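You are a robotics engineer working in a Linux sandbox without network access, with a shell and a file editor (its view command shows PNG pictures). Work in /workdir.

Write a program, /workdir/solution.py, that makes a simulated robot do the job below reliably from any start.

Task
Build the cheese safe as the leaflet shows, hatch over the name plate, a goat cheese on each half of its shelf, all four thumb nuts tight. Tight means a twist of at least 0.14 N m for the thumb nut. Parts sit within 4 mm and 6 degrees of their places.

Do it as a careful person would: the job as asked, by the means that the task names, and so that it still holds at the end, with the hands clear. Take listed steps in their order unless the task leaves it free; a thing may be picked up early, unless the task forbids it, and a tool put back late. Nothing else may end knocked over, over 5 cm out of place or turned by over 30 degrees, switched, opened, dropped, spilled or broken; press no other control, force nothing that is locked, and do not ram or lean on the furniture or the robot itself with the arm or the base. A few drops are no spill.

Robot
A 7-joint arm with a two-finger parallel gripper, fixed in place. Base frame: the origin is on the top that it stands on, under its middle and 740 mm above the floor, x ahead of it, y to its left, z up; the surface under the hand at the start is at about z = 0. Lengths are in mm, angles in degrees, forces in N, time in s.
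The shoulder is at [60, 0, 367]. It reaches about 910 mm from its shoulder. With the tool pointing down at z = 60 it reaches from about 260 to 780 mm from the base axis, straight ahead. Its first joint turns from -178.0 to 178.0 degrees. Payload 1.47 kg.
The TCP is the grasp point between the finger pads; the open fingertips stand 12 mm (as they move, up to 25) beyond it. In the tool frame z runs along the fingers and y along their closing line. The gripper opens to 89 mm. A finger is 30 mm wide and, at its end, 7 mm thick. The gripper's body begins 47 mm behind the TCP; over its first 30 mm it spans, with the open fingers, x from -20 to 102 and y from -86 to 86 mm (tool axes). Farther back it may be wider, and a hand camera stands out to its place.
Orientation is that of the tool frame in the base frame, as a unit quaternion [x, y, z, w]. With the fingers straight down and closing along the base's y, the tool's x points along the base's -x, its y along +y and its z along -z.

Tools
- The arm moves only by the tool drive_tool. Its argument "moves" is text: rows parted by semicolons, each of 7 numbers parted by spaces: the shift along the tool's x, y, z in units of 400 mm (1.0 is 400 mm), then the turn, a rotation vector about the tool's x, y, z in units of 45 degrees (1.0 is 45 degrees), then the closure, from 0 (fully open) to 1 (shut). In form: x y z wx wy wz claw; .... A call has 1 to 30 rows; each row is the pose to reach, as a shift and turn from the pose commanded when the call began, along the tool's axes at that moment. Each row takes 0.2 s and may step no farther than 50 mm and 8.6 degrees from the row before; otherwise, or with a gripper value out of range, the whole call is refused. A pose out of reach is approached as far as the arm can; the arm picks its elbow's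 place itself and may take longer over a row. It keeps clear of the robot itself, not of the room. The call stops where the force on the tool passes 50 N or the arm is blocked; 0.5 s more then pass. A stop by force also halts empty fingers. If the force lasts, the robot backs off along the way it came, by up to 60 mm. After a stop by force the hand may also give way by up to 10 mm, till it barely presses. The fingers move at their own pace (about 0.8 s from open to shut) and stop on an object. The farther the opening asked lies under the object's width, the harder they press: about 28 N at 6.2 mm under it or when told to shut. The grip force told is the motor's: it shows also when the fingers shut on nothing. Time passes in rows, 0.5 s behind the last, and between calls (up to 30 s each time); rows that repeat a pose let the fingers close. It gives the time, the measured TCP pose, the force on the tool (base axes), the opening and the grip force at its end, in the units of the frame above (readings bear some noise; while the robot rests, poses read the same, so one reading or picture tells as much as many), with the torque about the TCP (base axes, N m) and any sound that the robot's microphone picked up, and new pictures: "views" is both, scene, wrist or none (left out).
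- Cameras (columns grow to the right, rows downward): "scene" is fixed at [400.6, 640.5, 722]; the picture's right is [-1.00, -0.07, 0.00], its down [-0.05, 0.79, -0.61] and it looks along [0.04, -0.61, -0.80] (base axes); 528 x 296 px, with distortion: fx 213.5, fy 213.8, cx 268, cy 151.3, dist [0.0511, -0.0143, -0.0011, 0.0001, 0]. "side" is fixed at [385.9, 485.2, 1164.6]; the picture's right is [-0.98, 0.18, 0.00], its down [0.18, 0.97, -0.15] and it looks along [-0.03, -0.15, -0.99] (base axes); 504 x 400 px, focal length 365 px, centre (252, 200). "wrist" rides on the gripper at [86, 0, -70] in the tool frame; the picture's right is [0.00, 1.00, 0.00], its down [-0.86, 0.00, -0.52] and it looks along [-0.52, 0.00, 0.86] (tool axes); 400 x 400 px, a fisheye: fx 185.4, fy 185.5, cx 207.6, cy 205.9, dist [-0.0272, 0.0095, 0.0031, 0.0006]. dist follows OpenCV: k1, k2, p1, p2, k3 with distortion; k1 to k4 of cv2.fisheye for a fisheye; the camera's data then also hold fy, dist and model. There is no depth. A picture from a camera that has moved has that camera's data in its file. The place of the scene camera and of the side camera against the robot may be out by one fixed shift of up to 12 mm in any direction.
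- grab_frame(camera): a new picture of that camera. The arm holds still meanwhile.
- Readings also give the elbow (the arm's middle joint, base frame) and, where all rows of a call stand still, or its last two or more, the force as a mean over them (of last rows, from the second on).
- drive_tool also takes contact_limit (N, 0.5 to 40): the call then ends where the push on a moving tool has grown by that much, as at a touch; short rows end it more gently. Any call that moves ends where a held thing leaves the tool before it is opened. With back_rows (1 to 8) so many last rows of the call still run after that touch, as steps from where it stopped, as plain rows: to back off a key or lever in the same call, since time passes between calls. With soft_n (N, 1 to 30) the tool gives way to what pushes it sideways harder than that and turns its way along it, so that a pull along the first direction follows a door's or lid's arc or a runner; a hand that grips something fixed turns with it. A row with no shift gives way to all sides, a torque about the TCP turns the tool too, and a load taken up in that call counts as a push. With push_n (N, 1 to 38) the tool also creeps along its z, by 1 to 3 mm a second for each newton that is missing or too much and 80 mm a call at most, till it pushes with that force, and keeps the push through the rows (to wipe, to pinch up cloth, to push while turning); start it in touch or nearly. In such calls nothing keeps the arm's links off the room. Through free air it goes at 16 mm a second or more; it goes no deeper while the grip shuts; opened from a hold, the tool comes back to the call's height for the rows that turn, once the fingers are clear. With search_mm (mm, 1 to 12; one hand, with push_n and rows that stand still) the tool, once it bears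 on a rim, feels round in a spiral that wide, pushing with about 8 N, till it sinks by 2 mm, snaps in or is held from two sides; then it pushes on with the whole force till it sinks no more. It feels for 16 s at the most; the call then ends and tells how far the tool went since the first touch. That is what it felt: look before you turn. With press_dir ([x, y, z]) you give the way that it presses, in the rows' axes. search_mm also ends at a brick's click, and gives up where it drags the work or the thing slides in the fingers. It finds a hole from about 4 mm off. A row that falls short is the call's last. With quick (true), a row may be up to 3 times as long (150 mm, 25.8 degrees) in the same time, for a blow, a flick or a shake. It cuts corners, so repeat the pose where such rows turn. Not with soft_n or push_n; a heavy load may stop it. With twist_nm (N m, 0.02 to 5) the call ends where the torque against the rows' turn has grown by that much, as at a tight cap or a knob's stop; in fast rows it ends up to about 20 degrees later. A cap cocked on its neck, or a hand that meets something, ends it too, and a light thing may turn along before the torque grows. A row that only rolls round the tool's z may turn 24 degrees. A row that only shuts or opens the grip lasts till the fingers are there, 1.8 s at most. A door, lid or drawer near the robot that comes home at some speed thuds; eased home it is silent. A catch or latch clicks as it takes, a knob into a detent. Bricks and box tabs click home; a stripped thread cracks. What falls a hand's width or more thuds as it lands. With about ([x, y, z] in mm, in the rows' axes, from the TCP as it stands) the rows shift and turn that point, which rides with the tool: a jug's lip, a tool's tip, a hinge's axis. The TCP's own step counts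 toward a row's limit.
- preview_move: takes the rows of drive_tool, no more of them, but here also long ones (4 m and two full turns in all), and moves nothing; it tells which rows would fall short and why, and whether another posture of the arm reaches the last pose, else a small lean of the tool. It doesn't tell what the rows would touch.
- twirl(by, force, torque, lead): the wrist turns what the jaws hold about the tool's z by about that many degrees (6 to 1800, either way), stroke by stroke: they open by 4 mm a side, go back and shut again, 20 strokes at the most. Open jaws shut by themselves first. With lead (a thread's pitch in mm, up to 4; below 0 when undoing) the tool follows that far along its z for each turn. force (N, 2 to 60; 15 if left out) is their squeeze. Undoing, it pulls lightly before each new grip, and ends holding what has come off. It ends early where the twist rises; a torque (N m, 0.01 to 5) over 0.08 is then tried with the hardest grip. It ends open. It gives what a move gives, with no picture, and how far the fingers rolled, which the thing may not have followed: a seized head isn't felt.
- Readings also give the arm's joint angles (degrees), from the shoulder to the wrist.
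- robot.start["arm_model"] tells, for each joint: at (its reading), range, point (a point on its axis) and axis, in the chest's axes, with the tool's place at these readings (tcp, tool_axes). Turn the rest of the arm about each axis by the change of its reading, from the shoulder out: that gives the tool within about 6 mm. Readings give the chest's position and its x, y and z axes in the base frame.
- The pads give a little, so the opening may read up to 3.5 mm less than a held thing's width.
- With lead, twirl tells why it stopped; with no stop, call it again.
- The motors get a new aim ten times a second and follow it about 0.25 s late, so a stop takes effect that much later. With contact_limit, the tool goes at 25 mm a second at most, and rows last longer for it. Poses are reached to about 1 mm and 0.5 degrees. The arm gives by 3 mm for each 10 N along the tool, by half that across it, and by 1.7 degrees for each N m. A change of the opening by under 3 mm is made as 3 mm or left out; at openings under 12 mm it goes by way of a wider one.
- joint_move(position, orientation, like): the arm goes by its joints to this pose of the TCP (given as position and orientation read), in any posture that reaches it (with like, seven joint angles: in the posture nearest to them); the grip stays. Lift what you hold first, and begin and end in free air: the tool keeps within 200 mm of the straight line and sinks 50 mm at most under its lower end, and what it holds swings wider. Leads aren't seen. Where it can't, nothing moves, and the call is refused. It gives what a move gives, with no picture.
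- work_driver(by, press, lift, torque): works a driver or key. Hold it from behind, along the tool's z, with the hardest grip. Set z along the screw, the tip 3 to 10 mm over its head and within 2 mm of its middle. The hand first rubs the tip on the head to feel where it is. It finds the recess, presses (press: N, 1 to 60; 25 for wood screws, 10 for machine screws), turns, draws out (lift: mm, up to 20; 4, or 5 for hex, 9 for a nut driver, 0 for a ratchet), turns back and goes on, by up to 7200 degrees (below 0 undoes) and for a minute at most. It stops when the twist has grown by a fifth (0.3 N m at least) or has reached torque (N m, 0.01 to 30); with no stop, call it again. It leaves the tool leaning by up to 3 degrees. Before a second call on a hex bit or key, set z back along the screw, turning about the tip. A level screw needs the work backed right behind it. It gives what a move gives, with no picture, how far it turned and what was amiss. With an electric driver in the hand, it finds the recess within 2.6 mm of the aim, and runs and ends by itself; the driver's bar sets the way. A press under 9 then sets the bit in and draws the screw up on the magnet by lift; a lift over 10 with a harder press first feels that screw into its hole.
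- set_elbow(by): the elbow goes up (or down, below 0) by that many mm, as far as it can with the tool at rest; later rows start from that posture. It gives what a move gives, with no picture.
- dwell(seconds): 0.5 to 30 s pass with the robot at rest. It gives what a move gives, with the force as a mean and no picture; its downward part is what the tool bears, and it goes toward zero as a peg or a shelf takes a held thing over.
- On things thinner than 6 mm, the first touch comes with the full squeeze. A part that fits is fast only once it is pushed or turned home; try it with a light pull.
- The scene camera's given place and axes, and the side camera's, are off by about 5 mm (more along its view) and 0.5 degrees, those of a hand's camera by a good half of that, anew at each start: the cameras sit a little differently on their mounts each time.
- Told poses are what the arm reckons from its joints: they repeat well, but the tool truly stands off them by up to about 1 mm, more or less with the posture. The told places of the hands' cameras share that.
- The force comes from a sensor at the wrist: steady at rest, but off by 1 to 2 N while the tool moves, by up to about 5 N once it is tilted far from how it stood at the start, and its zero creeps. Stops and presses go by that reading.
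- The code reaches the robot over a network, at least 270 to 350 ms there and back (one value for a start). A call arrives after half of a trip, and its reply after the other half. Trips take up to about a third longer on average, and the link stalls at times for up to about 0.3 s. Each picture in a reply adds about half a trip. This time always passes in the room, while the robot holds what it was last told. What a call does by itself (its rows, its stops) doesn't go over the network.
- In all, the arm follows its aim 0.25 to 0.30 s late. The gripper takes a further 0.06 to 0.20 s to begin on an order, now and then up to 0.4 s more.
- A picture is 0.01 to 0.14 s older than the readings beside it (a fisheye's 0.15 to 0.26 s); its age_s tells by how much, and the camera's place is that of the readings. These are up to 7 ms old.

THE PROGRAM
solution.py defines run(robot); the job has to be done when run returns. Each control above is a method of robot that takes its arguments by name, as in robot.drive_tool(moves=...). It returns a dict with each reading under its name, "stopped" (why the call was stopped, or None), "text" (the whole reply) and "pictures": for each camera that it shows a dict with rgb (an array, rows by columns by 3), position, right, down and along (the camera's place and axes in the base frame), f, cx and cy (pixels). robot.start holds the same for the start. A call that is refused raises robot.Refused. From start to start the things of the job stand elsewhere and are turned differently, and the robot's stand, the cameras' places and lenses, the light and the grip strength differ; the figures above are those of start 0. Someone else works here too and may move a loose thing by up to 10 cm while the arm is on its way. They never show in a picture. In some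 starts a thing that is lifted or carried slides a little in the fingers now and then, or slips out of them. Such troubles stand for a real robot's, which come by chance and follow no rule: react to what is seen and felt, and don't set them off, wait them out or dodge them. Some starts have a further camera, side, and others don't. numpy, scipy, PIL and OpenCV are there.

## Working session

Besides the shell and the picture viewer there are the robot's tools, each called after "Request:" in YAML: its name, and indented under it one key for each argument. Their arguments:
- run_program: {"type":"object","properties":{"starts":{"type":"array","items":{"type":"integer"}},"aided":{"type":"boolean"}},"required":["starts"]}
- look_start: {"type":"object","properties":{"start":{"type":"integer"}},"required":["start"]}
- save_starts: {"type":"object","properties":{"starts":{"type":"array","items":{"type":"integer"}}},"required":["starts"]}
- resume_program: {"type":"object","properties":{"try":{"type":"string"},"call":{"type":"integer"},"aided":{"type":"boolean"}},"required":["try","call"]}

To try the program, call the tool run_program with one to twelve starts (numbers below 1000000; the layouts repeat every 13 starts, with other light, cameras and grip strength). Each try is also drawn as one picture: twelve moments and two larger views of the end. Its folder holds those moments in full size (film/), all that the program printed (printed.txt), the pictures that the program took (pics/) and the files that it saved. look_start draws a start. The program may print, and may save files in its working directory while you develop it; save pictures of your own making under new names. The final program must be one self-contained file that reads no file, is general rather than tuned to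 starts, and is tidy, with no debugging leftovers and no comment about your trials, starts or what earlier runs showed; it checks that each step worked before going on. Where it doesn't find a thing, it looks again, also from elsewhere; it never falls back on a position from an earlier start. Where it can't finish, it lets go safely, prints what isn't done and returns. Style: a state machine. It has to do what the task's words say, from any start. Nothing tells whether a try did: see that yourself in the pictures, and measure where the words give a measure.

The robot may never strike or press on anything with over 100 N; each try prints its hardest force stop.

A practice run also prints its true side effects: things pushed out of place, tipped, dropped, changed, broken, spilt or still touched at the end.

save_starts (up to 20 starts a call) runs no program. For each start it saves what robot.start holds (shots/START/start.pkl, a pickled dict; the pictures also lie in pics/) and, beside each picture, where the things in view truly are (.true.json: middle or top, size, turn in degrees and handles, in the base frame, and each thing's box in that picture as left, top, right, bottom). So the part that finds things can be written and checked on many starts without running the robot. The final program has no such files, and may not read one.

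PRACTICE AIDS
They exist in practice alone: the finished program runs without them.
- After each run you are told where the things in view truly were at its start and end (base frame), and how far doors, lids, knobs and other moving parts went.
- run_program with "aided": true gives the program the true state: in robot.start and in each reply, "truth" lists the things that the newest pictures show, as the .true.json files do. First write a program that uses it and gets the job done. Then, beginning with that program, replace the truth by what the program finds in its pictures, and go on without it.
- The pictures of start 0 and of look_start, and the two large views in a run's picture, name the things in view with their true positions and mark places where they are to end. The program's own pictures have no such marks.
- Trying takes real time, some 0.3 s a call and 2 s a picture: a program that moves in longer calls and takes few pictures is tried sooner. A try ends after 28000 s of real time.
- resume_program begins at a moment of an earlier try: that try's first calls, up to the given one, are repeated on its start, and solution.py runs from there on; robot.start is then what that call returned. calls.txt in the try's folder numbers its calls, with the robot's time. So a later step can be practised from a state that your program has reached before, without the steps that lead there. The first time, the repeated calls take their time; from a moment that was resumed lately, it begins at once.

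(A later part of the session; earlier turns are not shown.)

```bash
cd /workdir && cat src/d*.py src/e*.py
```

```text
# ---------------------------------------------------------------- pictures

CAMERA = pose(np.array([[0, 1, 0], [-0.8566, 0, -0.516], [-0.516, 0, 0.8566]]).T, (86.4, 0, -70))
# redness and its spread, yellowness and its spread, least brightness against the table
COLOURS = {'wood': (0.1, 0.05, 0.2, 0.09, 0), 'slate': (-0.02, 0.03, -0.01, 0.05, 0), 'green': (-0.06, 0.04, 0.09, 0.07, 0),
           'cheese': (0.02, 0.035, 0.085, 0.04, 0.8), 'paper': (0, 0.03, 0, 0.05, 0.8), 'brass': (0.12, 0.12, 0.65, 0.3, 0),
           'board': (0.145, 0.03, 0.235, 0.07, 0)}
EDGE_BIAS = 0.2  # pixels by which light and bevels shift a whole edge


class View:
    """A picture of the wrist camera. `mount` is shared by all views: the camera's true pose against its told one."""

    def __init__(self, picture, opening, mount):
        self.told = pose(Rotation.from_matrix(np.array([picture[k] for k in ('right', 'down', 'along')]).T).as_matrix(),
                         picture['position'])
        self.focal = np.array([picture['f'], picture.get('fy', picture['f'])])
        self.centre = np.array([picture['cx'], picture['cy']])
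        self.lens = np.array(picture['dist'], float)
        self.mount, self.opening = mount, opening
        self.tool = self.told @ inverse(CAMERA)
        rgb = picture['rgb'].astype(np.float32)
        h, w = rgb.shape[:2]
        white = np.median(rgb[int(0.87 * h):int(0.95 * h), int(0.4 * w):int(0.6 * w)].reshape(-1, 3), axis=0)
        self.rgb = rgb * (white.mean() / np.maximum(white, 1)).astype(np.float32)
        self.mask()
        grey = self.rgb.mean(2)
        grain = np.abs(grey - cv2.GaussianBlur(grey, (0, 0), 1.2))[self.usable]
        self.light = float(np.percentile(grey[self.usable], 70))
        self.grain = max(0.5, 1.5 * float(np.median(grain)))

    def yellow(self):
        """How yellow each pixel is: about 0.15 for cheese, 0.4 for wood and 0.7 for brass, whose glints are filled in."""
        _, green, blue = cv2.GaussianBlur(self.rgb, (0, 0), 0.6).transpose(2, 0, 1)
        return cv2.morphologyEx((green - blue) / (green + 8), cv2.MORPH_CLOSE, np.ones((3, 3), np.uint8))

    def likeness(self, colour):
        """How like the named colour each pixel is, from 0 to 1."""
        red, green, blue = cv2.GaussianBlur(self.rgb, (0, 0), 0.7).transpose(2, 0, 1) + 2
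        if colour == 'bright':
            return np.log(green / self.light + 0.3) * 2
        redness, yellowness = (red - green) / (red + green), (green - blue) / (green + blue)
        warm, warm_spread, yellow, yellow_spread, least_light = COLOURS[colour]
        if colour == 'board':  # it is only a little redder than the table
            table = self.likeness('wood') > 0.5
            warm += np.median(redness[table]) - COLOURS['wood'][0] if table.any() else 0
        away = ((redness - warm) / warm_spread) ** 2 + ((yellowness - yellow) / yellow_spread) ** 2
        return np.clip(8 * (green / self.light - least_light), 0, 1) / (1 + away ** 2)

    @property
    def pose(self):
        return self.told @ self.mount

    @property
    def eye(self):
        return self.pose[:3, 3]

    def mask(self):
        """Marks where the picture shows the room: inside the lens's circle and not the hand."""
        mask = np.zeros(self.rgb.shape[:2], np.uint8)
        cv2.circle(mask, (int(round(self.centre[0])), int(round(self.centre[1]))), int(1.09 * self.focal[0]), 1, -1)
        for solid in hand_outline(self.opening):
            hull = cv2.convexHull(self.project(apply(self.tool, solid)).astype(np.float32))
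            cv2.fillConvexPoly(mask, np.round(hull * 8).astype(np.int32), 0, shift=3)
        self.usable = cv2.erode(mask, np.ones((5, 5), np.uint8), borderValue=0).astype(bool)

    def _stretch(self, theta):
        t = theta * theta
        return 1 + t * (self.lens[0] + t * (self.lens[1] + t * (self.lens[2] + t * self.lens[3])))

    def pixels(self, local):
        """Pixels of points given in the camera's frame."""
        r = np.hypot(local[..., 0], local[..., 1]) + 1e-9
        theta = np.minimum(np.arctan2(r, local[..., 2]), 1.6)
        return local[..., :2] * (theta * self._stretch(theta) / r)[..., None] * self.focal + self.centre

    def project(self, points):
        return self.pixels(apply(inverse(self.pose), points))

    def rays(self, pixels):
        xy = (np.asarray(pixels, float) - self.centre) / self.focal
        r = np.linalg.norm(xy, axis=-1, keepdims=True) + 1e-9
        theta = r
        for _ in range(6):
            theta = r / self._stretch(theta)
        return np.concatenate([xy / r * np.sin(theta), np.cos(theta)], -1) @ self.pose[:3, :3].T

    def on_level(self, pixels, z):
        rays = self.rays(pixels)
        return self.eye + rays * ((z - self.eye[2]) / np.minimum(rays[..., 2:], -1e-3))

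    def shows(self, pixels):
        h, w = self.usable.shape
        return self.usable[np.clip(np.round(pixels[..., 1]), 0, h - 1).astype(int),
                           np.clip(np.round(pixels[..., 0]), 0, w - 1).astype(int)]

    def sample(self, pixels, image=None):
        """Values of the picture (or of an image made from it) at the pixels."""
        image = self.rgb if image is None else image
        grid = np.asarray(pixels, np.float32).reshape(-1, 2)
        n, width = len(grid), 1024
        grid = np.pad(grid, ((0, -n % width if n else width), (0, 0))).reshape(-1, width, 2)
        values = cv2.remap(image, grid, None, cv2.INTER_LINEAR, borderMode=cv2.BORDER_REPLICATE)
        return values.reshape((-1,) + image.shape[2:])[:n].reshape(pixels.shape[:-1] + image.shape[2:])

    def open_to(self, points, things):
        """Which points none of the things hides."""
        seen = np.ones(len(points), bool)
        for thing in things:
            back = inverse(thing.pose)
            eye, local = apply(back, self.eye), apply(back, points)
            ray = local - eye
            along = np.clip(((thing.shape.middle - eye) * ray).sum(1) / (ray * ray).sum(1), 0, 1)
            near = seen & (np.linalg.norm(eye + ray * along[:, None] - thing.shape.middle, axis=1) < thing.shape.radius)
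            if near.any():
                seen[near] = ~thing.shape.hides(eye, local[near])
        return seen


def hand_outline(opening):
    """Convex solids, in the tool's frame, that cover what the wrist camera sees of the hand."""
    half, tip = opening / 2, fingertip(opening)
    solids = [list(itertools.product((-20, 27), (-56, 56), (-120, -46)))]
    for side in (1, -1):
        solids.append([(x, side * (half + y), tip - z) for x in (-15, 15.5)
                       for y, z in ((0, 0), (6, 0), (9.5, 8), (15, 14), (15, 44), (0, 44))])
        solids.append([(x, side * y, z) for x in (-14, 14.5)
                       for y, z in ((half + 17, tip - 38), (half - 1, tip - 42), (half / 2 - 2, -50),
                                    (54 + 0.4 * opening, -38 - 0.25 * opening), (50, -75))])
    return [np.array(solid, float) for solid in solids]


def fingertip(opening):
    """How far the fingertips stand beyond the TCP at this opening."""
    return np.interp(opening, (0, 15, 30, 48, 70, 89), (25, 24.8, 23.8, 21.6, 17.3, 12))


class Thing:
    """A shape at a pose. `carrier` is the thing that it sits in, if any."""

    def __init__(self, shape, T, carrier=None):
        self.shape, self.pose, self.carrier = shape, T, carrier

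    @property
    def middle(self):
        return apply(self.pose, self.shape.middle)

    @property
    def skin(self):
        return apply(self.pose, self.shape.skin)

    def distance(self, points):
        return self.shape.distance(apply(inverse(self.pose), points))

    def gap(self, other):
        """The room between two things, below zero where they run into one another."""
        between = np.linalg.norm(self.middle - other.middle) - self.shape.radius - other.shape.radius
        return between if between > 60 else min(self.distance(other.skin).min(), other.distance(self.skin).min())


class Match:
    """The edges of a thing's model, each paired with the likeliest edge across it in one view."""

    def __init__(self, thing, view, reach, others=()):
        shape, T = thing.shape, thing.pose
        eye = apply(inverse(T), view.eye)
        local = shape.edges(eye)
        world = apply(T, local)
        pixels = view.project(world)
        index = np.flatnonzero(view.shows(pixels))
        index = index[~shape.hides(eye, local[index])]
        index = index[view.open_to(world[index], [other for other in others if other is not thing])]
        along = view.project(world[index] + shape.tangents[index] @ T[:3, :3].T * 0.1) - pixels[index]
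        span = np.linalg.norm(along, axis=1) * 10 * shape.spans[index]
        inside = shape.inner_side(eye, local[index], shape.tangents[index]) if shape.tint else np.ones(len(index))
        keep = (span > 0.8) & (inside != 0)
        index, along, span, inside = index[keep], unit(along[keep]), span[keep], inside[keep]
        self.view, self.index, self.local, self.pixels = view, index, local[index], pixels[index]
        self.normal = along[:, ::-1] * (1, -1) * inside[:, None]
        self.count, self.share, self.telling = len(index), np.minimum(span, 5) / 5, shape.telling[index]
        if not self.count:
            self.offset = self.weight = self.strength = np.zeros(0)
            return
        self._search(shape.tint, along, span, reach)
        ids = shape.ids[index]
        gap = self.pixels[None] - self.pixels[:, None]
        across = np.abs((gap * self.normal[:, None]).sum(2))
        crowded = ((np.abs((gap * along[:, None]).sum(2)) < np.maximum(span, 2)[None] * 0.6)
                   & (np.abs(along @ along.T) > 0.9) & (ids[None] != ids[:, None]))
        doubt = (crowded * across * np.exp(-0.5 * (across / 1.6) ** 2)).max(1)
        self.weight = self.share * (self.strength > 0) / (0.2 ** 2 + (0.9 / np.maximum(self.strength, 1)) ** 2 + doubt ** 2)
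        self.weight /= 1 + EDGE_BIAS ** 2 * np.bincount(ids, self.weight)[ids]

    def _search(self, tint, along, span, reach):
        view = self.view
        steps = np.arange(-math.ceil(2 * reach) - 3, math.ceil(2 * reach) + 4) * 0.5
        spread = np.clip(span / 2, 0.6, 2.5)[:, None] * np.linspace(-1, 1, 5)
        grid = (self.pixels[:, None, None] + self.normal[:, None, None] * steps[:, None, None]
                + along[:, None, None] * spread[:, None, :, None])
        if tint:
            strip = tint * view.sample(grid, view.yellow).mean(2)
            slope = np.maximum(strip[:, 3:] - strip[:, :-3], 0) / 1.5
            strength = slope / (0.012 + 0.003 * view.grain)
        else:
            strip = view.sample(grid).mean(2)
            slope = np.linalg.norm(strip[:, 3:] - strip[:, :-3], axis=2) / 1.5
            strength = slope / (0.7 * view.grain + 0.008 * (strip[:, 3:] + strip[:, :-3]).mean(2))
        before, middle, after, strength, steps = slope[:, :-2], slope[:, 1:-1], slope[:, 2:], strength[:, 1:-1], steps[1:-4] + 0.75
        peaks = (middle >= before) & (middle > after) & view.shows(self.pixels[:, None] + self.normal[:, None] * steps[:, None])
        merit = peaks * np.sqrt(np.minimum(strength, 12)) * (strength > 1) * np.exp(-0.5 * (steps / (0.6 * reach)) ** 2)
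        best = np.arange(self.count), merit.argmax(1)
        bend = np.minimum(before[best] - 2 * middle[best] + after[best], -1e-6)
        self.offset = steps[best[1]] + np.clip(0.25 * (before[best] - after[best]) / bend, -0.25, 0.25)
        self.strength = np.where(merit[best] > 0, strength[best], 0)

    def agreement(self, tolerance):
        """For each visible edge point: how well a clear edge of the picture lies on it."""
        return self.share * np.clip(self.strength / 2 - 0.5, 0, 1) * np.exp(-0.5 * (self.offset / tolerance) ** 2)

    def rates(self, T, seat=LEVEL):
        """Errors in pixels with the thing at T @ seat, and how they change with a twist of T and with one of the camera."""
        to_camera, local = inverse(self.view.pose) @ T, apply(seat, self.local)
        point = apply(to_camera, local)
        pixels = self.view.pixels(point)
        rate = np.stack([((self.view.pixels(point + 0.01 * axis) - pixels) * self.normal).sum(1) * 100 for axis in np.eye(3)], 1)
        own = rate @ to_camera[:3, :3]
        error = self.offset - ((pixels - self.pixels) * self.normal).sum(1)
        return error, np.c_[own, np.cross(local, own)], -np.c_[rate, np.cross(point, rate)]


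def stiffness(T, shifts, turns, frame=None):
    """Information matrix for a twist of the pose T, from its play along and about the axes of `frame` (level ones, if left out)."""
    seen = inverse(pose(None, T[:3, 3]) if frame is None else frame) @ T
    R = seen[:3, :3]
    change = np.block([[R, np.cross(seen[:3, 3], R.T).T], [0 * R, R]]) / np.r_[shifts, np.radians(turns)][:, None]
    return change.T @ change


ON_TABLE = ((30, 30, 0.4), (0.1, 0.1, 20))
SEATED = ((1.5, 1, 0.5), (1, 0.3, 1))


def fit(thing, views, others=(), reaches=(4, 3, 2, 1.5), play=ON_TABLE, frame=None):
    """Moves a thing, with those of the others that it carries, onto its edges in the views. Returns their support."""
    prior, info = thing.pose, stiffness(thing.pose, *play, frame)
    seats = [(part, inverse(thing.pose) @ part.pose) for part in with_riders(thing, others)]
    for reach in reaches:
        matches = [(match, seat) for part, seat in seats for view in views if (match := Match(part, view, reach, others)).count]
        for scale in (0.6, 0.4, 0.3):
            A, b = info.copy(), -info @ untwist(inverse(prior) @ thing.pose)
            for match, seat in matches:
                error, rate, _ = match.rates(thing.pose, seat)
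                weight = match.weight / (1 + (error / (scale * reach)) ** 2) ** 2
                A += rate.T @ (rate * weight[:, None])
                b += rate.T @ (weight * error)
            thing.pose = thing.pose @ twist(np.linalg.solve(A, b))
        for part, seat in seats:
            part.pose = thing.pose @ seat
    return support(thing, views, others)


def with_riders(thing, others):
    return [thing] + [other for other in others if other.carrier is thing]


def support(thing, views, others=(), tolerance=0.8):
    """The share of a thing's visible edges that the views bear out."""
    matches = [Match(part, view, 1.5 * tolerance + 0.3, others) for part in with_riders(thing, others) for view in views]
    sums = sum((np.c_[m.agreement(tolerance), m.share].T @ np.c_[np.ones(m.count), m.telling] for m in matches), np.zeros((2, 2)))
    every, telling = sums[0] / (sums[1] + 4)
    return float(min(every, telling + 0.15))


def open_hand_shape():
    """The edges of the fully open hand that the wrist camera sees."""
    s = Shape('open hand', 2)
    for a, b, step in (((-13.54, 44.26, 8), (-13.53, 44.15, -22), 2), ((-11, 44.55, 10.28), (9.99, 44.46, 10.15), 2),
                       ((14.52, 47.81, 10.83), (14.55, 51.21, 10.85), 1), ((16.04, 51.26, 9.52), (16.24, 51.24, -2.48), 2),
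                       ((12.27, 55.12, -7.94), (12.04, 55.37, -24.93), 2), ((25.34, 2, -47.46), (24.94, 28, -47.59), 2),
                       ((25.04, 47.46, -56), (24.65, 48.71, -62.93), 1), ((25.38, 37.15, -48.62), (24.71, 43.83, -51), 1)):
        for side in (1, -1):
            s.line(np.multiply(a, (1, side, 1)), np.multiply(b, (1, side, 1)), step)
    return s


def calibrate(views, things=()):
    """Fits the camera's mount to the open hand, which stands still in all views, and to things that rest on the table."""
    mount, steady = views[0].mount, copy.copy(views[0])
    steady.rgb, steady.usable, steady.grain = np.mean([view.rgb for view in views], 0), np.ones_like(steady.usable), 1.0
    hand = Thing(open_hand_shape(), steady.tool)

    def agreement(guess, tolerance):
        mount[:] = guess
        return Match(hand, steady, tolerance + 1).agreement(tolerance).sum()

    def refined(guess):
        mount[:] = guess
        for reach in (3, 3, 2, 2, 1.5, 1.5, 1.5):
            adjust_mount(hand, steady, views, things, reach)
        return mount.copy()

    guesses = [mount.copy()]
    if not things:
        offsets = itertools.product(np.arange(-4.5, 5, 1.5), np.arange(-6, 7, 1.5), np.arange(-14, 15, 2))
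        guesses = sorted((shift(*offset) for offset in offsets), key=lambda guess: -agreement(guess, 1.5))[:16]
    mount[:] = max(map(refined, guesses), key=lambda guess: agreement(guess, 0.4))
    for view in views:
        view.mask()


def adjust_mount(hand, steady, views, things, reach):
    """One step of the joint fit of the mount and the things' poses."""
    mount, play, n = steady.mount, np.r_[2, 2, 5, np.radians([0.3] * 3)], 6 + 6 * len(things)
    A, b = np.zeros((n, n)), np.zeros(n)
    A[:6, :6], b[:6] = np.diag(1 / play ** 2), -untwist(mount) / play ** 2
    sightings = [(hand, steady, np.arange(6), 1)]
    for i, thing in enumerate(things):
        own, info = np.arange(6) + 6 + 6 * i, stiffness(thing.pose, (30, 30, 1), (0.25, 0.25, 20))
        A[np.ix_(own, own)] += info
        b[own] -= info @ untwist(inverse(flat(*thing.pose[:2, 3], bearing(thing.pose[:3, 0]))) @ thing.pose)
        sightings += [(thing, view, np.r_[0:6, own], 0.05) for view in nearest_views(views, thing.middle, 8)]
    for thing, view, unknowns, trust in sightings:
        match = Match(thing, view, reach, () if thing is hand else things)
        if match.count:
            error, rate, camera_rate = match.rates(thing.pose)
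            J = np.c_[camera_rate, rate][:, :len(unknowns)]
            weight = trust * match.weight / (1 + (error / (0.45 * reach)) ** 2) ** 2
            A[np.ix_(unknowns, unknowns)] += J.T @ (J * weight[:, None])
            b[unknowns] += J.T @ (weight * error)
    step = np.linalg.solve(A, b).reshape(-1, 6)
    mount[:] = mount @ twist(step[0])
    for thing, change in zip(things, step[1:]):
        thing.pose = thing.pose @ twist(change)


# ---------------------------------------------------------------- finding things

class Maps:
    """Maps of level planes: the edges and colours on which the views agree there, in a square round `centre`."""

    def __init__(self, views, centre, half, step):
        self.views, self.step, self.size = views, step, 8 * math.ceil(half / step / 4)
        self.origin = np.asarray(centre[:2], float) - (self.size - 1) / 2 * step
        self.edges, self.colours = functools.cache(self._edges), functools.cache(self._colours)

    def _fused(self, z, images, feature=lambda plane: plane):
        coarse = (np.arange(self.size // 8) * 8 + 3.5) * self.step
        points = np.stack(np.broadcast_arrays(self.origin[0] + coarse, self.origin[1] + coarse[:, None], z), -1)
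        fused, total = 0, 0.02
        for view, image in zip(self.views, images):
            pixels = cv2.resize(view.project(points).astype(np.float32), (self.size,) * 2)
            nearness = (300 / np.linalg.norm(points - view.eye, axis=-1)) ** 4 * (view.eye[2] > z + 30)
            weight = cv2.resize(nearness.astype(np.float32), (self.size,) * 2)
            weight *= cv2.remap(view.usable.view(np.uint8), pixels, None, cv2.INTER_NEAREST)
            fused, total = fused + weight * feature(cv2.remap(image, pixels, None, cv2.INTER_LINEAR)), total + weight
        return fused / total

    def _edges(self, z):
        """The edges at the height z as a complex map with doubled angles, split into its two parts."""
        def slope(plane):
            plane = cv2.GaussianBlur(plane, (0, 0), 0.8)
            across = cv2.Sobel(plane, -1, 1, 0) + 1j * cv2.Sobel(plane, -1, 0, 1)
            return across / np.hypot(np.abs(across), np.float32(0.2))
        edge = self._fused(z, (np.log(view.rgb[..., 0] + view.rgb[..., 1] + 40) for view in self.views), slope) ** 2
        return [cv2.GaussianBlur(np.ascontiguousarray(part), (0, 0), 0.8) for part in (edge.real, edge.imag)]

    def _colours(self, colour, z):
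        return self._fused(z, (view.likeness(colour) for view in self.views))

    def colour_at(self, colour, z, points):
        cells = ((np.asarray(points)[..., :2] - self.origin) / self.step).reshape(-1, 2)
        return ndimage.map_coordinates(self.colours(colour, z), cells.T[::-1], order=1).reshape(np.shape(points)[:-1])

    def _terms(self, shape, rest, heights):
        """The shape as a sum of shifted maps: for each its place, a key for the map, a weight and the edge's normal."""
        terms = []
        for point, tangent, span in zip(apply(rest, shape.points), shape.tangents @ rest[:3, :3].T, shape.spans):
            z = min(heights, key=lambda height: abs(height - point[2]))
            if abs(z - point[2]) < 4 and abs(tangent[2]) < 0.3:
                terms.append([complex(*point[:2]), z, span, complex(-tangent[1], tangent[0])])
        length = sum(term[2] for term in terms)
        for term in terms:
            term[2] /= length
        for points, sign in ((shape.painted, 1), (shape.unpainted, -1)):
            terms += [[complex(x, y), round(z), 0.6 * sign / len(points), None] for x, y, z in apply(rest, points)]
        return terms

    def peaks(self, shape, rest, heights, count, period=360.0):
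        """The likeliest poses `flat(x, y, yaw) @ rest` of a shape, going by its colour and its edges at these heights."""
        terms, n = self._terms(shape, rest, heights), self.size
        radius = max(abs(term[0]) for term in terms)
        pad = int(radius / self.step) + 2
        padded = functools.cache(lambda z, plain: [np.pad(part, pad) for part in
                                                   ([self.colours(shape.colour, z)] if plain else self.edges(z))])
        best, best_yaw = np.full((n, n), -1, np.float32), np.zeros((n, n), np.float32)
        for yaw in np.linspace(0, period, math.ceil(math.radians(period) * max(radius, 25) / (2.5 * self.step)), endpoint=False):
            spin, score = np.exp(1j * math.radians(yaw)), np.zeros((n, n), np.float32)
            for spot, z, weight, normal in terms:
                row, column = pad + round((spot * spin).imag / self.step), pad + round((spot * spin).real / self.step)
                doubled = 1 if normal is None else (normal * spin) ** 2
                for part, factor in zip(padded(z, normal is None), (doubled.real, doubled.imag)):
                    cv2.scaleAdd(part[row:row + n, column:column + n], factor * weight, score, score)
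            best_yaw[score > best] = yaw
            best = np.maximum(best, score)
        rows, columns = np.nonzero(best == cv2.dilate(best, np.ones((2 * int(12 / self.step) + 1,) * 2, np.uint8)))
        order = np.argsort(-best[rows, columns])[:count]
        return [(float(best[r, c]), Thing(shape, flat(*(self.origin + np.array([c, r]) * self.step), best_yaw[r, c]) @ rest))
                for r, c in zip(rows[order], columns[order])]


def nearest_views(views, point, count):
    """The views that show the point from nearest."""
    showing = [view for view in views if view.shows(view.project(point))]
    return sorted(showing, key=lambda view: np.linalg.norm(view.eye - point))[:count]


def lying(shape, height, tilt=90.0):
    """The pose of a thing on its side, its z axis along x, its middle at that height over the origin."""
    return shift(z=height) @ turn(Y, tilt) @ shift(*-shape.middle)


def upright(thing):
    return abs(thing.pose[2, 2]) > 0.8


def spot_shape(colour, inside, outside, z):
    s = Shape('spot', 1)
    s.paint(colour, oval(inside, inside, z, 6), oval(outside, outside, z))
    return s


def post_top_shape():
    """The bright end of a post round its dark bore."""
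    s = block_shape('post top', 15, 15, POST_HEIGHT, 5)
    s.paint('bright', oval(9, 9, POST_HEIGHT), np.vstack([oval(0, 0, POST_HEIGHT), oval(27, 27, POST_HEIGHT, 6)]))
    return s


# for each kind of thing: what to search with, how that rests, the heights of its edges, its period in yaw, and how the thing rests
SEARCHES = {
    BASE: [(BASE, LEVEL, [DECK], 180, LEVEL)],
    ROOF: [(ROOF, LEVEL, [10, 43], 360, LEVEL)],
    SHELF: [(SHELF, LEVEL, [8, 33], 360, LEVEL)],
    RACK: [(FULL_RACK, LEVEL, [RACK_TOP, 72, 180], 360, LEVEL)],
    TRAY: [(TRAY, LEVEL, [TRAY_TOP], 180, LEVEL)],
    BOARD: [(BOARD, LEVEL, [8], 180, LEVEL)],
    LEAFLET: [(LEAFLET, LEANING_BACK, [5, 267], 360, LEVEL)],
    POST: [(post_top_shape(), shift(z=z), [POST_HEIGHT + z], 90, LEVEL) for z in (0, SLOT_FLOOR)]
    + [(PLAIN_POST, lying(POST, 15), [30], 180, LEVEL), (PLAIN_POST, lying(POST, 32, 82), [38, 47, 56], 360, LEVEL)],
    CHEESE: [(spot_shape('cheese', 14, 38, 30), LEVEL, [], 1, shift(z=4))],
    NUT: [(spot_shape('brass', 4, 24, 12), LEVEL, [], 1, lying(NUT, 10))],
}


def variants(thing):
    """The poses that a coarse search cannot tell from the thing's."""
    shape, T = thing.shape, thing.pose
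    if shape is POST:
        return [T @ turn(Z, a) for a in range(0, 360, 90)]
    if shape in (ROOF, SHELF):
        return [T, T @ turn(Z, 180)]
    if shape is NUT:
        x, y, z = thing.middle
        ground = flat(x, y, 0, z - (14 if upright(thing) else 10))
        return [ground @ turn(Z, yaw) @ lying(NUT, 10) for yaw in range(0, 360, 30)] + [ground @ lying(NUT, 14, a) for a in (0, 180)]
    return [T]


def settle(thing, views, others, reaches=(4, 3, 2, 1.5)):
    """Fits a thing that rests on the table or on something low, with the play that this leaves it."""
    shape = thing.shape
    if shape is CHEESE:
        return fit(thing, views, others, reaches, ((20, 20, 4), (10, 10, 0.01)))
    if shape in (POST, NUT) and not upright(thing):
        turns = (2, 5, 20) if shape is POST else (0.01, 3, 20)
        return fit(thing, views, others, reaches, ((15, 15, 4 if shape is POST else 1.5), turns),
                   pose(turn(Z, bearing(thing.pose[:3, 2]))[:3, :3], thing.middle))
    return fit(thing, views, others, reaches, ((20, 20, 2), (0.4, 0.4, 20)))


def rested(thing, others):
    """The thing, raised if it is over the cheese board."""
    over = any(other.shape is BOARD and other.distance(thing.middle * (1, 1, 0)) < 0.1 for other in others)
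    return Thing(thing.shape, shift(z=BOARD.high[2] - thing.skin[:, 2].min()) @ thing.pose) if over else thing


def collide(thing, other):
    return other.distance(thing.middle) < 0 or thing.gap(other) < -7.5


def search(shape, maps, others, count):
    """The likeliest things of a kind that the maps show where nothing else is, each with its score."""
    found = []
    for pattern, rest, heights, period, final in SEARCHES[shape]:
        guesses = ((score, rested(Thing(shape, peak.pose @ final), others)) for score, peak in maps.peaks(pattern, rest, heights, 400, period))
        found += itertools.islice((guess for guess in guesses if not any(collide(guess[1], other) for other in others)), count)
    return sorted(found, key=lambda pair: -pair[0])
```

```bash
cd /workdir && cat src/f*.py src/g*.py
```

```text
# ---------------------------------------------------------------- the arm's kinematics and bulk

class Kinematics:
    """The arm's chain of joints. Postures are rows of seven angles."""

    def __init__(self, start):
        model, axes, origin = start['arm_model'], np.array(start['chest axes'], float), np.array(start['chest position'], float)
        self.zero = np.array(model['at'], float)
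        self.low, self.high = np.array(model['range'], float).T
        self.low[3] = 21  # the elbow is straight at 23
        self.points, self.axes = np.array(model['point']) @ axes + origin, unit(np.array(model['axis']) @ axes)
        self.tool = pose(Rotation.from_matrix((np.array(model['tool_axes']) @ axes).T).as_matrix(), np.array(model['tcp']) @ axes + origin)
        self.cross = np.cross(np.eye(3), self.axes[:, None])
        self.shoulder = self.points[1]

    def chain(self, postures):
        """For each posture the tool's pose, and a point and the axis of each joint."""
        angles = np.radians(np.atleast_2d(postures) - self.zero)[:, :, None, None]
        turns = np.eye(3) + np.sin(angles) * self.cross + (1 - np.cos(angles)) * (self.cross @ self.cross)
        n = len(angles)
        R, t, points, axes = np.tile(np.eye(3), (n, 1, 1)), np.zeros((n, 3)), [], []
        for i in range(7):
            points.append(R @ self.points[i] + t)
            axes.append(R @ self.axes[i])
            R = R @ turns[:, i]
            t = points[-1] - R @ self.points[i]
        tools = np.tile(np.eye(4), (n, 1, 1))
        tools[:, :3, :3], tools[:, :3, 3] = R, t
        return tools @ self.tool, np.stack(points, 1), np.stack(axes, 1)

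    def solve(self, targets, seeds, rounds=32, tidy=True):
        """Postures that reach the targets, from the seeds on, and whether they do so well inside the joints' ranges."""
        q = np.array(np.atleast_2d(seeds), float)
        targets, swivel = np.broadcast_to(targets, (len(q), 4, 4)), q[:, 2].copy()
        for left in range(rounds, -1, -1):
            tools, points, axes = self.chain(q)
            error = np.c_[(targets - tools)[:, :3, 3] / 300,
                          Rotation.from_matrix(targets[:, :3, :3] @ tools[:, :3, :3].transpose(0, 2, 1)).as_rotvec()]
            if not left or (not tidy and np.abs(error).max() < 2e-4):
                break
            J = np.concatenate([np.cross(axes, tools[:, None, :3, 3] - points) / 300, axes], 2)
            back = J @ np.linalg.inv(J.transpose(0, 2, 1) @ J + 1e-4 * np.eye(6))
            step = (back @ error[..., None])[..., 0]
            if tidy and left > 6:
                wish = np.radians(np.clip(self.low + 20 - q, 0, None) - np.clip(q - self.high + 20, 0, None))
                wish[:, 2] += 0.15 * np.radians(swivel - q[:, 2])
                step += wish - (back @ (wish[:, None] @ J).transpose(0, 2, 1))[..., 0]
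            q = np.clip(q + np.degrees(step * np.minimum(1, 0.4 / (np.abs(step).max(1, keepdims=True) + 1e-9))), self.low, self.high)
        return q, (np.abs(error).max(1) < 2e-3) & (np.minimum(q - self.low, self.high - q).min(1) > 6)

    def postures(self, target):
        """Postures with the elbow up that reach the target, the plainest first."""
        wrist = target[:3, 3] - 240 * target[:3, 2] - self.shoulder
        seeds = [[bearing(wrist) - swivel / 2, 10, swivel, 100, roll, 70, spin]
                 for swivel in (0, -50, 50) for roll in (0, -80, 80) for spin in (-120, 0, 120)]
        options, good = self.solve(target, seeds)
        kept = []
        for option in sorted(options[good & (np.abs(options[:, 2]) < 80)], key=self.strain):
            if all(np.abs(option - other).max() > 25 for other in kept):
                kept.append(option)
        return kept

    def strain(self, q):
        """How awkward a posture is: twisted, near a joint's end or with the wrist straight."""
        room = np.minimum(q - self.low, self.high - q)
        return abs(q[2]) / 40 + abs(q[4]) / 120 + np.clip(1 - room / 25, 0, None).sum() + max(0, 1 - abs(q[5]) / 25)

    def balls(self, postures):
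        """Centres of balls that cover the upper arm, forearm and wrist (radii: ARM_RADII), and the tool's poses."""
        tools, points, axes = self.chain(postures)
        shoulder, upper, elbow, wrist, flange = (points[:, i] for i in (1, 2, 3, 5, 6))
        centres = [shoulder + (upper - shoulder) * share for share in (0.5, 0.8)] + [elbow]
        centres += [wrist - axes[:, 4] * back for back in (290, 240, 190)]
        centres += [wrist - axes[:, 4] * back + axes[:, 5] * aside for back, aside in FOREARM]
        centres += [flange - axes[:, 6] * back for back in (20, 60, 100)]
        return np.stack(centres, 1), tools


SHOULDER = (60, 0, 367)
FOREARM = ((140, 0), (95, 25), (95, -25), (50, 35), (50, -35), (0, 40), (0, -40))
ARM_RADII = np.array([70, 70, 80, 55, 52, 52, 55, 48, 48, 48, 48, 50, 50, 48, 48, 52], float)


@functools.cache
def hand_shape(opening):
    s, half, tip = Shape('hand', 9), opening / 2, fingertip(opening)
    s.box(-26, 27, -52, 52, -75, -47)
    s.box(-35, 35, -52, 52, -160, -75)
    s.box(-55, -30, -18, 18, -120, -85)
    s.box(35, 82, -8, 8, -125, -90)
    s.box(70, 113, -16, 16, -105, -60)
    for side in (1, -1):
        for inner, outer, back, front in ((half, half + 7.5, tip - 10, tip), (half, half + 14.5, tip - 44, tip - 8),
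                                          (half / 2, half + 21, -60, tip - 40), (20, 53 + 0.4 * opening, -80, -31 - 0.25 * opening)):
            s.box(-15.5, 15.5, side * inner, side * outer, back, front)
    s.finish()
    s.corners = np.array([corner for box in s.boxes for corner in itertools.product(*box.T)])
    return s


def stand_shape():
    """The robot's plate, foot and the pole behind it."""
    s = Shape('stand', 9)
    s.box(-135, 140, -130, 210, 70, 100)
    s.cylinder(60, 0, 72, 100, 300)
    s.cylinder(-100, 170, 46, 100, 115)
    s.cylinder(-100, 170, 27, 100, 700)
    return s.finish()


STAND = Thing(stand_shape(), np.eye(4))


# ---------------------------------------------------------------- planning

FAR = 60.0         # room beyond this is not measured
LEAST_ROOM = 2.5   # round the hand on straight moves
ARM_ROOM = 12.0    # round the arm on straight moves
SWING_ROOM = 28.0  # round everything on swings
CRUISE = 205.0     # the height at which straight moves end and swings begin, where the arm can reach it
BACK_OFF = 40.0    # how far the open hand stands behind a grasp
SWEEP = np.array([750, 750, 500, 600, 350, 350, 150])  # the farthest that anything moves for a radian of each joint

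# the tool's pose in a thing's frame, the width that the jaws close on, their opening on the way there, and its drawbacks
Grasp = namedtuple('Grasp', 'shape tool width opening cost')
# tool poses from a grasp out into free air, with the posture at the last of them
Way = namedtuple('Way', 'tools posture cost')
# the ways to a thing's place with the open hand and with the thing
Access = namedtuple('Access', 'grasp place empty loaded cost')
# taking a thing and putting it down at a goal
Plan = namedtuple('Plan', 'pick put goal cost')


def load_at(tool, grasp):
    return Thing(grasp.shape, tool @ inverse(grasp.tool))


class Obstacles:
    """A cloud of points on the things that a move has to keep clear of."""

    def __init__(self, things):
        points = np.vstack([thing.skin for thing in (STAND, *things)])
        self.tree, self.columns = cKDTree(points), np.ascontiguousarray(points.T, np.float32)
        self.accesses = {}

    def room(self, thing):
        shape, back = thing.shape, inverse(thing.pose).astype(np.float32)
        local = back[:3, :3] @ self.columns + back[:3, 3:]
        x, y, z = np.abs(local - shape.middle[:, None].astype(np.float32)) < (shape.high - shape.middle + FAR)[:, None].astype(np.float32)
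        return float(shape.clearance(local.compress(x & y & z, 1)).min(initial=FAR))

    def hand_room(self, tool, opening):
        return min(self.room(hand_at(tool, opening)), lowest(tool, opening))

    def arm_room(self, balls, tool, opening, grasp=None):
        """Room round the arm, and between its upper part and the hand or its load."""
        room = (np.minimum(self.tree.query(balls)[0], balls[:, 2]) - ARM_RADII).min()
        upper, radii = np.vstack([balls[:3], SHOULDER]), np.r_[ARM_RADII[:3], 100]
        for part in [hand_at(tool, opening)] + ([load_at(tool, grasp)] if grasp else []):
            room = min(room, (part.distance(upper) - radii).min())
        return room


def hand_at(tool, opening):
    return Thing(hand_shape(round(opening)), tool)


def lowest(tool, opening, grasp=None):
    """The height of the lowest point of the hand and its load."""
    height = apply(tool, hand_shape(round(opening)).corners)[:, 2].min()
    return min(height, load_at(tool, grasp).skin[:, 2].min()) if grasp else height


class Planner:
    def __init__(self, kinematics):
        self.arm = kinematics

    def access(self, grasp, place, things):
        """Plans taking a thing from a pose or putting it there; None if the hand or the arm has no room for that."""
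        key = (grasp.opening, grasp.tool.tobytes(), place.tobytes())
        if key not in things.accesses:
            things.accesses[key] = self._access(grasp, place, things)
        return things.accesses[key]

    def _access(self, grasp, place, things):
        tool, thing = place @ grasp.tool, Thing(grasp.shape, place)
        if tool[2, 2] > 0.1 or things.hand_room(tool, grasp.opening) < LEAST_ROOM:
            return None
        backs = [[shift(*direction * BACK_OFF * i / 3) @ tool for i in range(4)]
                 for direction in (-tool[:3, 2], Z)[:1 + (tool[2, 2] > -0.95)]]
        backs = [back for back in backs if all(things.hand_room(T, grasp.opening) > LEAST_ROOM
                                               and hand_at(T, grasp.opening).distance(thing.skin).min() > 1.5 for T in back)]
        lift = backs and self._lift(tool, grasp, things)
        for posture in self.arm.postures(tool)[:6] if lift else ():
            loaded = self.leave(posture, lift, things, grasp.width, grasp)
            for back in backs if loaded else ():
                empty = self.leave(posture, back, things, grasp.opening, left=thing)
                if empty:
                    return Access(grasp, place, empty, loaded, self.arm.strain(posture) + max(empty.cost, loaded.cost))
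        return None

    @staticmethod
    def _lift(tool, grasp, things):
        """Tool poses straight up until the load is free of what it sits in; None if something is over it."""
        tools, allowed = [tool], min(things.room(load_at(tool, grasp)), 3) - 2
        while len(tools) < 12:
            tools.append(shift(z=20) @ tools[-1])
            room = things.room(load_at(tools[-1], grasp))
            if room < allowed or things.hand_room(tools[-1], grasp.width) < LEAST_ROOM:
                return None
            if room > 8:
                return tools
        return None

    def leave(self, posture, first, things, opening, grasp=None, left=None):
        """A way that begins with the given tool poses and goes on into free air, past the thing that was `left`."""
        outward = unit((first[-1][:3, 3] - SHOULDER) * (1, 1, 0))
        for detour, direction in enumerate((Z, Z + 0.6 * outward, Z - 0.6 * outward, -first[-1][:3, 2], Z + 1.5 * outward)):
            tools = first + [shift(*unit(direction) * 20 * i) @ first[-1] for i in range(1, 15)]
            postures, good = self.arm.solve(np.array(tools), np.tile(posture, (len(tools), 1)), 25, tidy=False)
            good[1:] &= np.abs(np.diff(postures, axis=0)).max(1) < 15
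            way, tightest, arm_tightest = None, FAR, FAR
            for i, (tool, balls) in enumerate(zip(tools, self.arm.balls(postures)[0])):
                room = things.hand_room(tool, opening)
                if i >= len(first) - 1:
                    room = min(room, things.room(load_at(tool, grasp)) if grasp else FAR,
                               hand_at(tool, opening).distance(left.skin).min() if left else FAR)
                tightest, arm_tightest = min(tightest, room), min(arm_tightest, things.arm_room(balls, tool, opening, grasp))
                if not good[i] or tightest < LEAST_ROOM or arm_tightest < ARM_ROOM:
                    break
                if i >= len(first) - 1 and room > 0.6 * SWING_ROOM:
                    short = max(0, CRUISE - lowest(tool, opening, grasp)) + 3 * max(0, SWING_ROOM + 4 - room)
                    cost = 0.3 * detour + short / 100 + 3 * max(0, 1 - tightest / 8) + 2 * max(0, 1 - arm_tightest / 35)
                    way = Way(tools[:i + 1], postures[i], cost)
                    if not short:
                        break
            if way or i < len(first):
                return way
        return None

    def room(self, posture, things, opening, grasp=None, floor=0.0):
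        """The least room round the arm, the hand and its load, with nothing allowed below `floor`."""
        (balls,), (tool,) = self.arm.balls(posture)
        return min(things.hand_room(tool, opening), things.arm_room(balls, tool, opening, grasp) + 8,
                   things.room(load_at(tool, grasp)) if grasp else FAR, lowest(tool, opening, grasp) - floor)

    def swing(self, start, goal, things, opening, grasp=None):
        """Postures from one to the other, between which the joints may turn evenly (two random trees that meet)."""
        floor = min(lowest(tool, opening, grasp) for tool in self.arm.chain([start, goal])[0]) - 2 * SWING_ROOM
        room = functools.partial(self.room, things=things, opening=opening, grasp=grasp, floor=max(floor, 0))
        ends = [(q, room(q) - 3) for q in (start, goal)]

        def length(a, b):
            return np.abs(np.radians(b - a)) @ SWEEP + 1

        def advance(a, b):
            """The farthest posture on the way from a to b that is reached freely."""
            gone, last = 0, a
            while gone < length(a, b):
                q = a + (b - a) * gone / length(a, b)
                spare = room(q) - min(SWING_ROOM, *(free + 0.06 * length(q, end) for end, free in ends))
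                if spare < 0:
                    return last
                gone, last = gone + spare + 15, q
            return b

        trees, random = ([[start]], [[goal]]), np.random.default_rng(0)
        for attempt in range(700):
            own, other = trees if attempt % 2 == 0 else trees[::-1]
            spread = np.array([12, 10, 10, 12, 12, 15, 25]) * min(0.5 + attempt / 25, 3)
            aim = own[0][0] + (other[0][0] - own[0][0]) * random.uniform() ** 2 + random.normal((0, -10, 0, 0, 0, 0, 0), spread)
            aim = np.clip(aim, self.arm.low + 8, self.arm.high - 8) if attempt else start
            path = min(own, key=lambda path: length(path[-1], aim))
            own.append(path + [advance(path[-1], aim)])
            joint = own[-1][-1]
            path = min(other, key=lambda path: length(path[-1], joint))
            other.append(path + [advance(path[-1], joint)])
            if other[-1][-1] is joint:
                path, short = trees[0][-1] + trees[1][-1][-2::-1], [start]
                while len(path) > 1:
                    path = path[next((i for i in range(len(path) - 1, 1, -1) if advance(path[0], path[i]) is path[i]), 1):]
                    short.append(path[0])
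                return short
        raise Trouble('no free way for the arm')

    def viewpoint(self, target, things, opening, posture, least_height, eyes=(), grasp=None):
        """A posture near the given one in which the camera sees the target from close by, and from aside of `eyes`."""
        tiers = itertools.product((0, 20, -20, 40, -40, 60), (0, 50, 100, 170))
        for lean, farther in sorted(tiers, key=lambda tier: abs(tier[0]) * 2 + tier[1]):
            back = min(max(110, (least_height - target[2]) / math.cos(math.radians(lean))), 260) + farther
            tools = [downward(target, yaw, lean) @ shift(z=-back) for yaw in range(0, 360, 30)]
            tools = [tool for tool in tools if things.hand_room(tool, opening) > SWING_ROOM and lowest(tool, opening, grasp) > least_height - 40
                     and all(angle(apply(tool, CAMERA[:3, 3]) - target, eye - target) > 24 for eye in eyes)]
            options = [q for tool in tools for q in self.arm.postures(tool)[:2]]
            options.sort(key=lambda q: self.arm.strain(q) + np.abs(np.radians(q - posture)) @ SWEEP / 500)
            for option in options:
                if self.room(option, things, opening, grasp) > SWING_ROOM - 4:
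                    return option
        return None

    def carry(self, thing, grasps, goals, things, patience):
        """The best plan that takes the thing with one of the grasps and puts it at one of the goals."""
        best = None
        for grasp in sorted(grasps, key=lambda grasp: grasp.cost):
            if best and grasp.cost > best.cost - patience:
                break
            pick = self.access(grasp, thing.pose, things)
            for goal in goals if pick else ():
                if best and grasp.cost + pick.cost > best.cost - patience:
                    break
                put = self.access(grasp, goal.place, things)
                if put and (not best or grasp.cost + pick.cost + put.cost < best.cost):
                    best = Plan(pick, put, goal, grasp.cost + pick.cost + put.cost)
        return best


# ---------------------------------------------------------------- grasps

def grasps_from_above(shape, spots, yaws, leans, width, opening, cost=lambda tool: 0.0):
    tools = [(downward(spot, yaw, lean), lean) for spot in spots for yaw in yaws for lean in leans]
    return [Grasp(shape, tool, width, opening, abs(lean) / 15 + cost(tool)) for tool, lean in tools]


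def by_tips(x, z, yaw, lean, width):
    """The tool pose with the fingertips over (x, 0), their lowest corner at the height z."""
    return downward((x, 0, z + 15.5 * abs(math.sin(math.radians(lean)))), yaw, lean) @ shift(z=-fingertip(width))


@functools.cache
def fitting_grasps(shape):
    """The grasps with which a part can be put in its place."""
    if shape is POST:
        return grasps_from_above(POST, [(0, 0, 135)], range(0, 360, 90), range(-30, 31, 10), 30, 48)
    if shape is NUT:
        return grasps_from_above(NUT, [(0, 0, 41)], range(0, 360, 30), [0], 20, 36)
    if shape is CHEESE:
        return [Grasp(CHEESE, by_tips(0, z, yaw, lean, 50), 50, opening, abs(lean) / 15 + z / 8 + (opening < 60))
                for z, opening in ((6, 64), (11, 58)) for yaw in range(0, 360, 30) for lean in (0, 12, -12, 25, -25)]
    if shape is SHELF:
        return grasps_from_above(SHELF, [(0, y, 38) for y in (-20, 0, 20)], (90, -90), range(-50, 51, 10), 12, 28,
                                 lambda tool: abs(tool[1, 3]) / 30)
    if shape is ROOF:
        return grasps_from_above(ROOF, [(0, 0, 45)], (0, 180), range(-40, 41, 10), 14, 32)
    half, top = shape.high[0], shape.high[2]
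    return grasps_from_above(shape, [(x * half, 0, top + 5) for x in (-0.4, -0.2, 0, 0.2, 0.4)], (0, 180), range(-24, 25, 12), 8, 22,
                             lambda tool: abs(tool[0, 3]) / 30 + (abs(apply(tool, CAMERA[:3, 3])[0]) < half + 12))


def moving_grasps(thing):
    """The grasps with which a thing can be taken as it rests, to be put down elsewhere or in another attitude."""
    shape, leans = thing.shape, (0, 20, -20, 35, -35, 45, -45, 55, -55, 70, -70)
    if shape is SHELF:
        return fitting_grasps(SHELF) + [Grasp(SHELF, flat(0, 0, yaw) @ by_tips(-lean / 12, SHELF_PLATE + 2.5, 0, lean, 80), 80, 89, 1 + abs(lean) / 15)
                                        for yaw in (0, 180) for lean in range(-44, 45, 4)]
    if shape in (LONG_SCREEN, SHORT_SCREEN):
        half, top = shape.high[0], shape.high[2]
        return fitting_grasps(shape) + [
            Grasp(shape, downward((side * (half + out), 0, top - 4), yaw, side * lean * (1 if yaw else -1)), 8, 20, abs(lean - 42) / 20)
            for side in (1, -1) for yaw in (0, 180) for lean, out in ((30, 5), (37, -1), (45, -4), (55, -4), (65, -4))]
    if shape not in (POST, NUT):
        return fitting_grasps(shape)
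    if shape is POST and upright(thing):
        return grasps_from_above(POST, [(0, 0, 130)], range(0, 360, 90), leans, 30, 48)
    width = 2 * shape.high[0]
    if upright(thing):
        frame, spots = flat(*thing.middle[:2], 0, thing.middle[2]), [(0, 0, yaw, width, 16) for yaw in range(0, 360, 30)]
    else:
        axis = thing.pose[:3, 2]
        faces = [side * thing.pose[:3, i] for side in (1, -1) for i in (0, 1)] if shape is POST else [unit(Z - axis[2] * axis)]
        up = max(faces, key=lambda normal: normal[2])
        frame = pose(np.c_[axis, np.cross(up, axis), up], thing.middle)
        if shape is POST:
            spots = [(x, z, yaw, width, spare) for x in (-50, -25, 0, 25, 50) for yaw in (0, 180) for z, spare in ((-10, 16), (-10, 7), (10.8, 12))]
        else:
            spots = [(x, -6.8, yaw, width, 14) for x in (-1, 2) for yaw in (0, 180)] + [(0, -6.8, yaw, NUT_HEIGHT, 14) for yaw in (90, -90)]
    grasps = []
    for (x, z, yaw, across, spare), lean in itertools.product(spots, leans):
        tool = inverse(thing.pose) @ frame @ by_tips(x, z, yaw, lean, across)
        if z <= 0 or not lean:
            grasps.append(Grasp(shape, tool, across, across + spare, abs(lean) / 60 + (across > width) + (spare < 10) + 3 * (z > 0)))
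    return grasps
```

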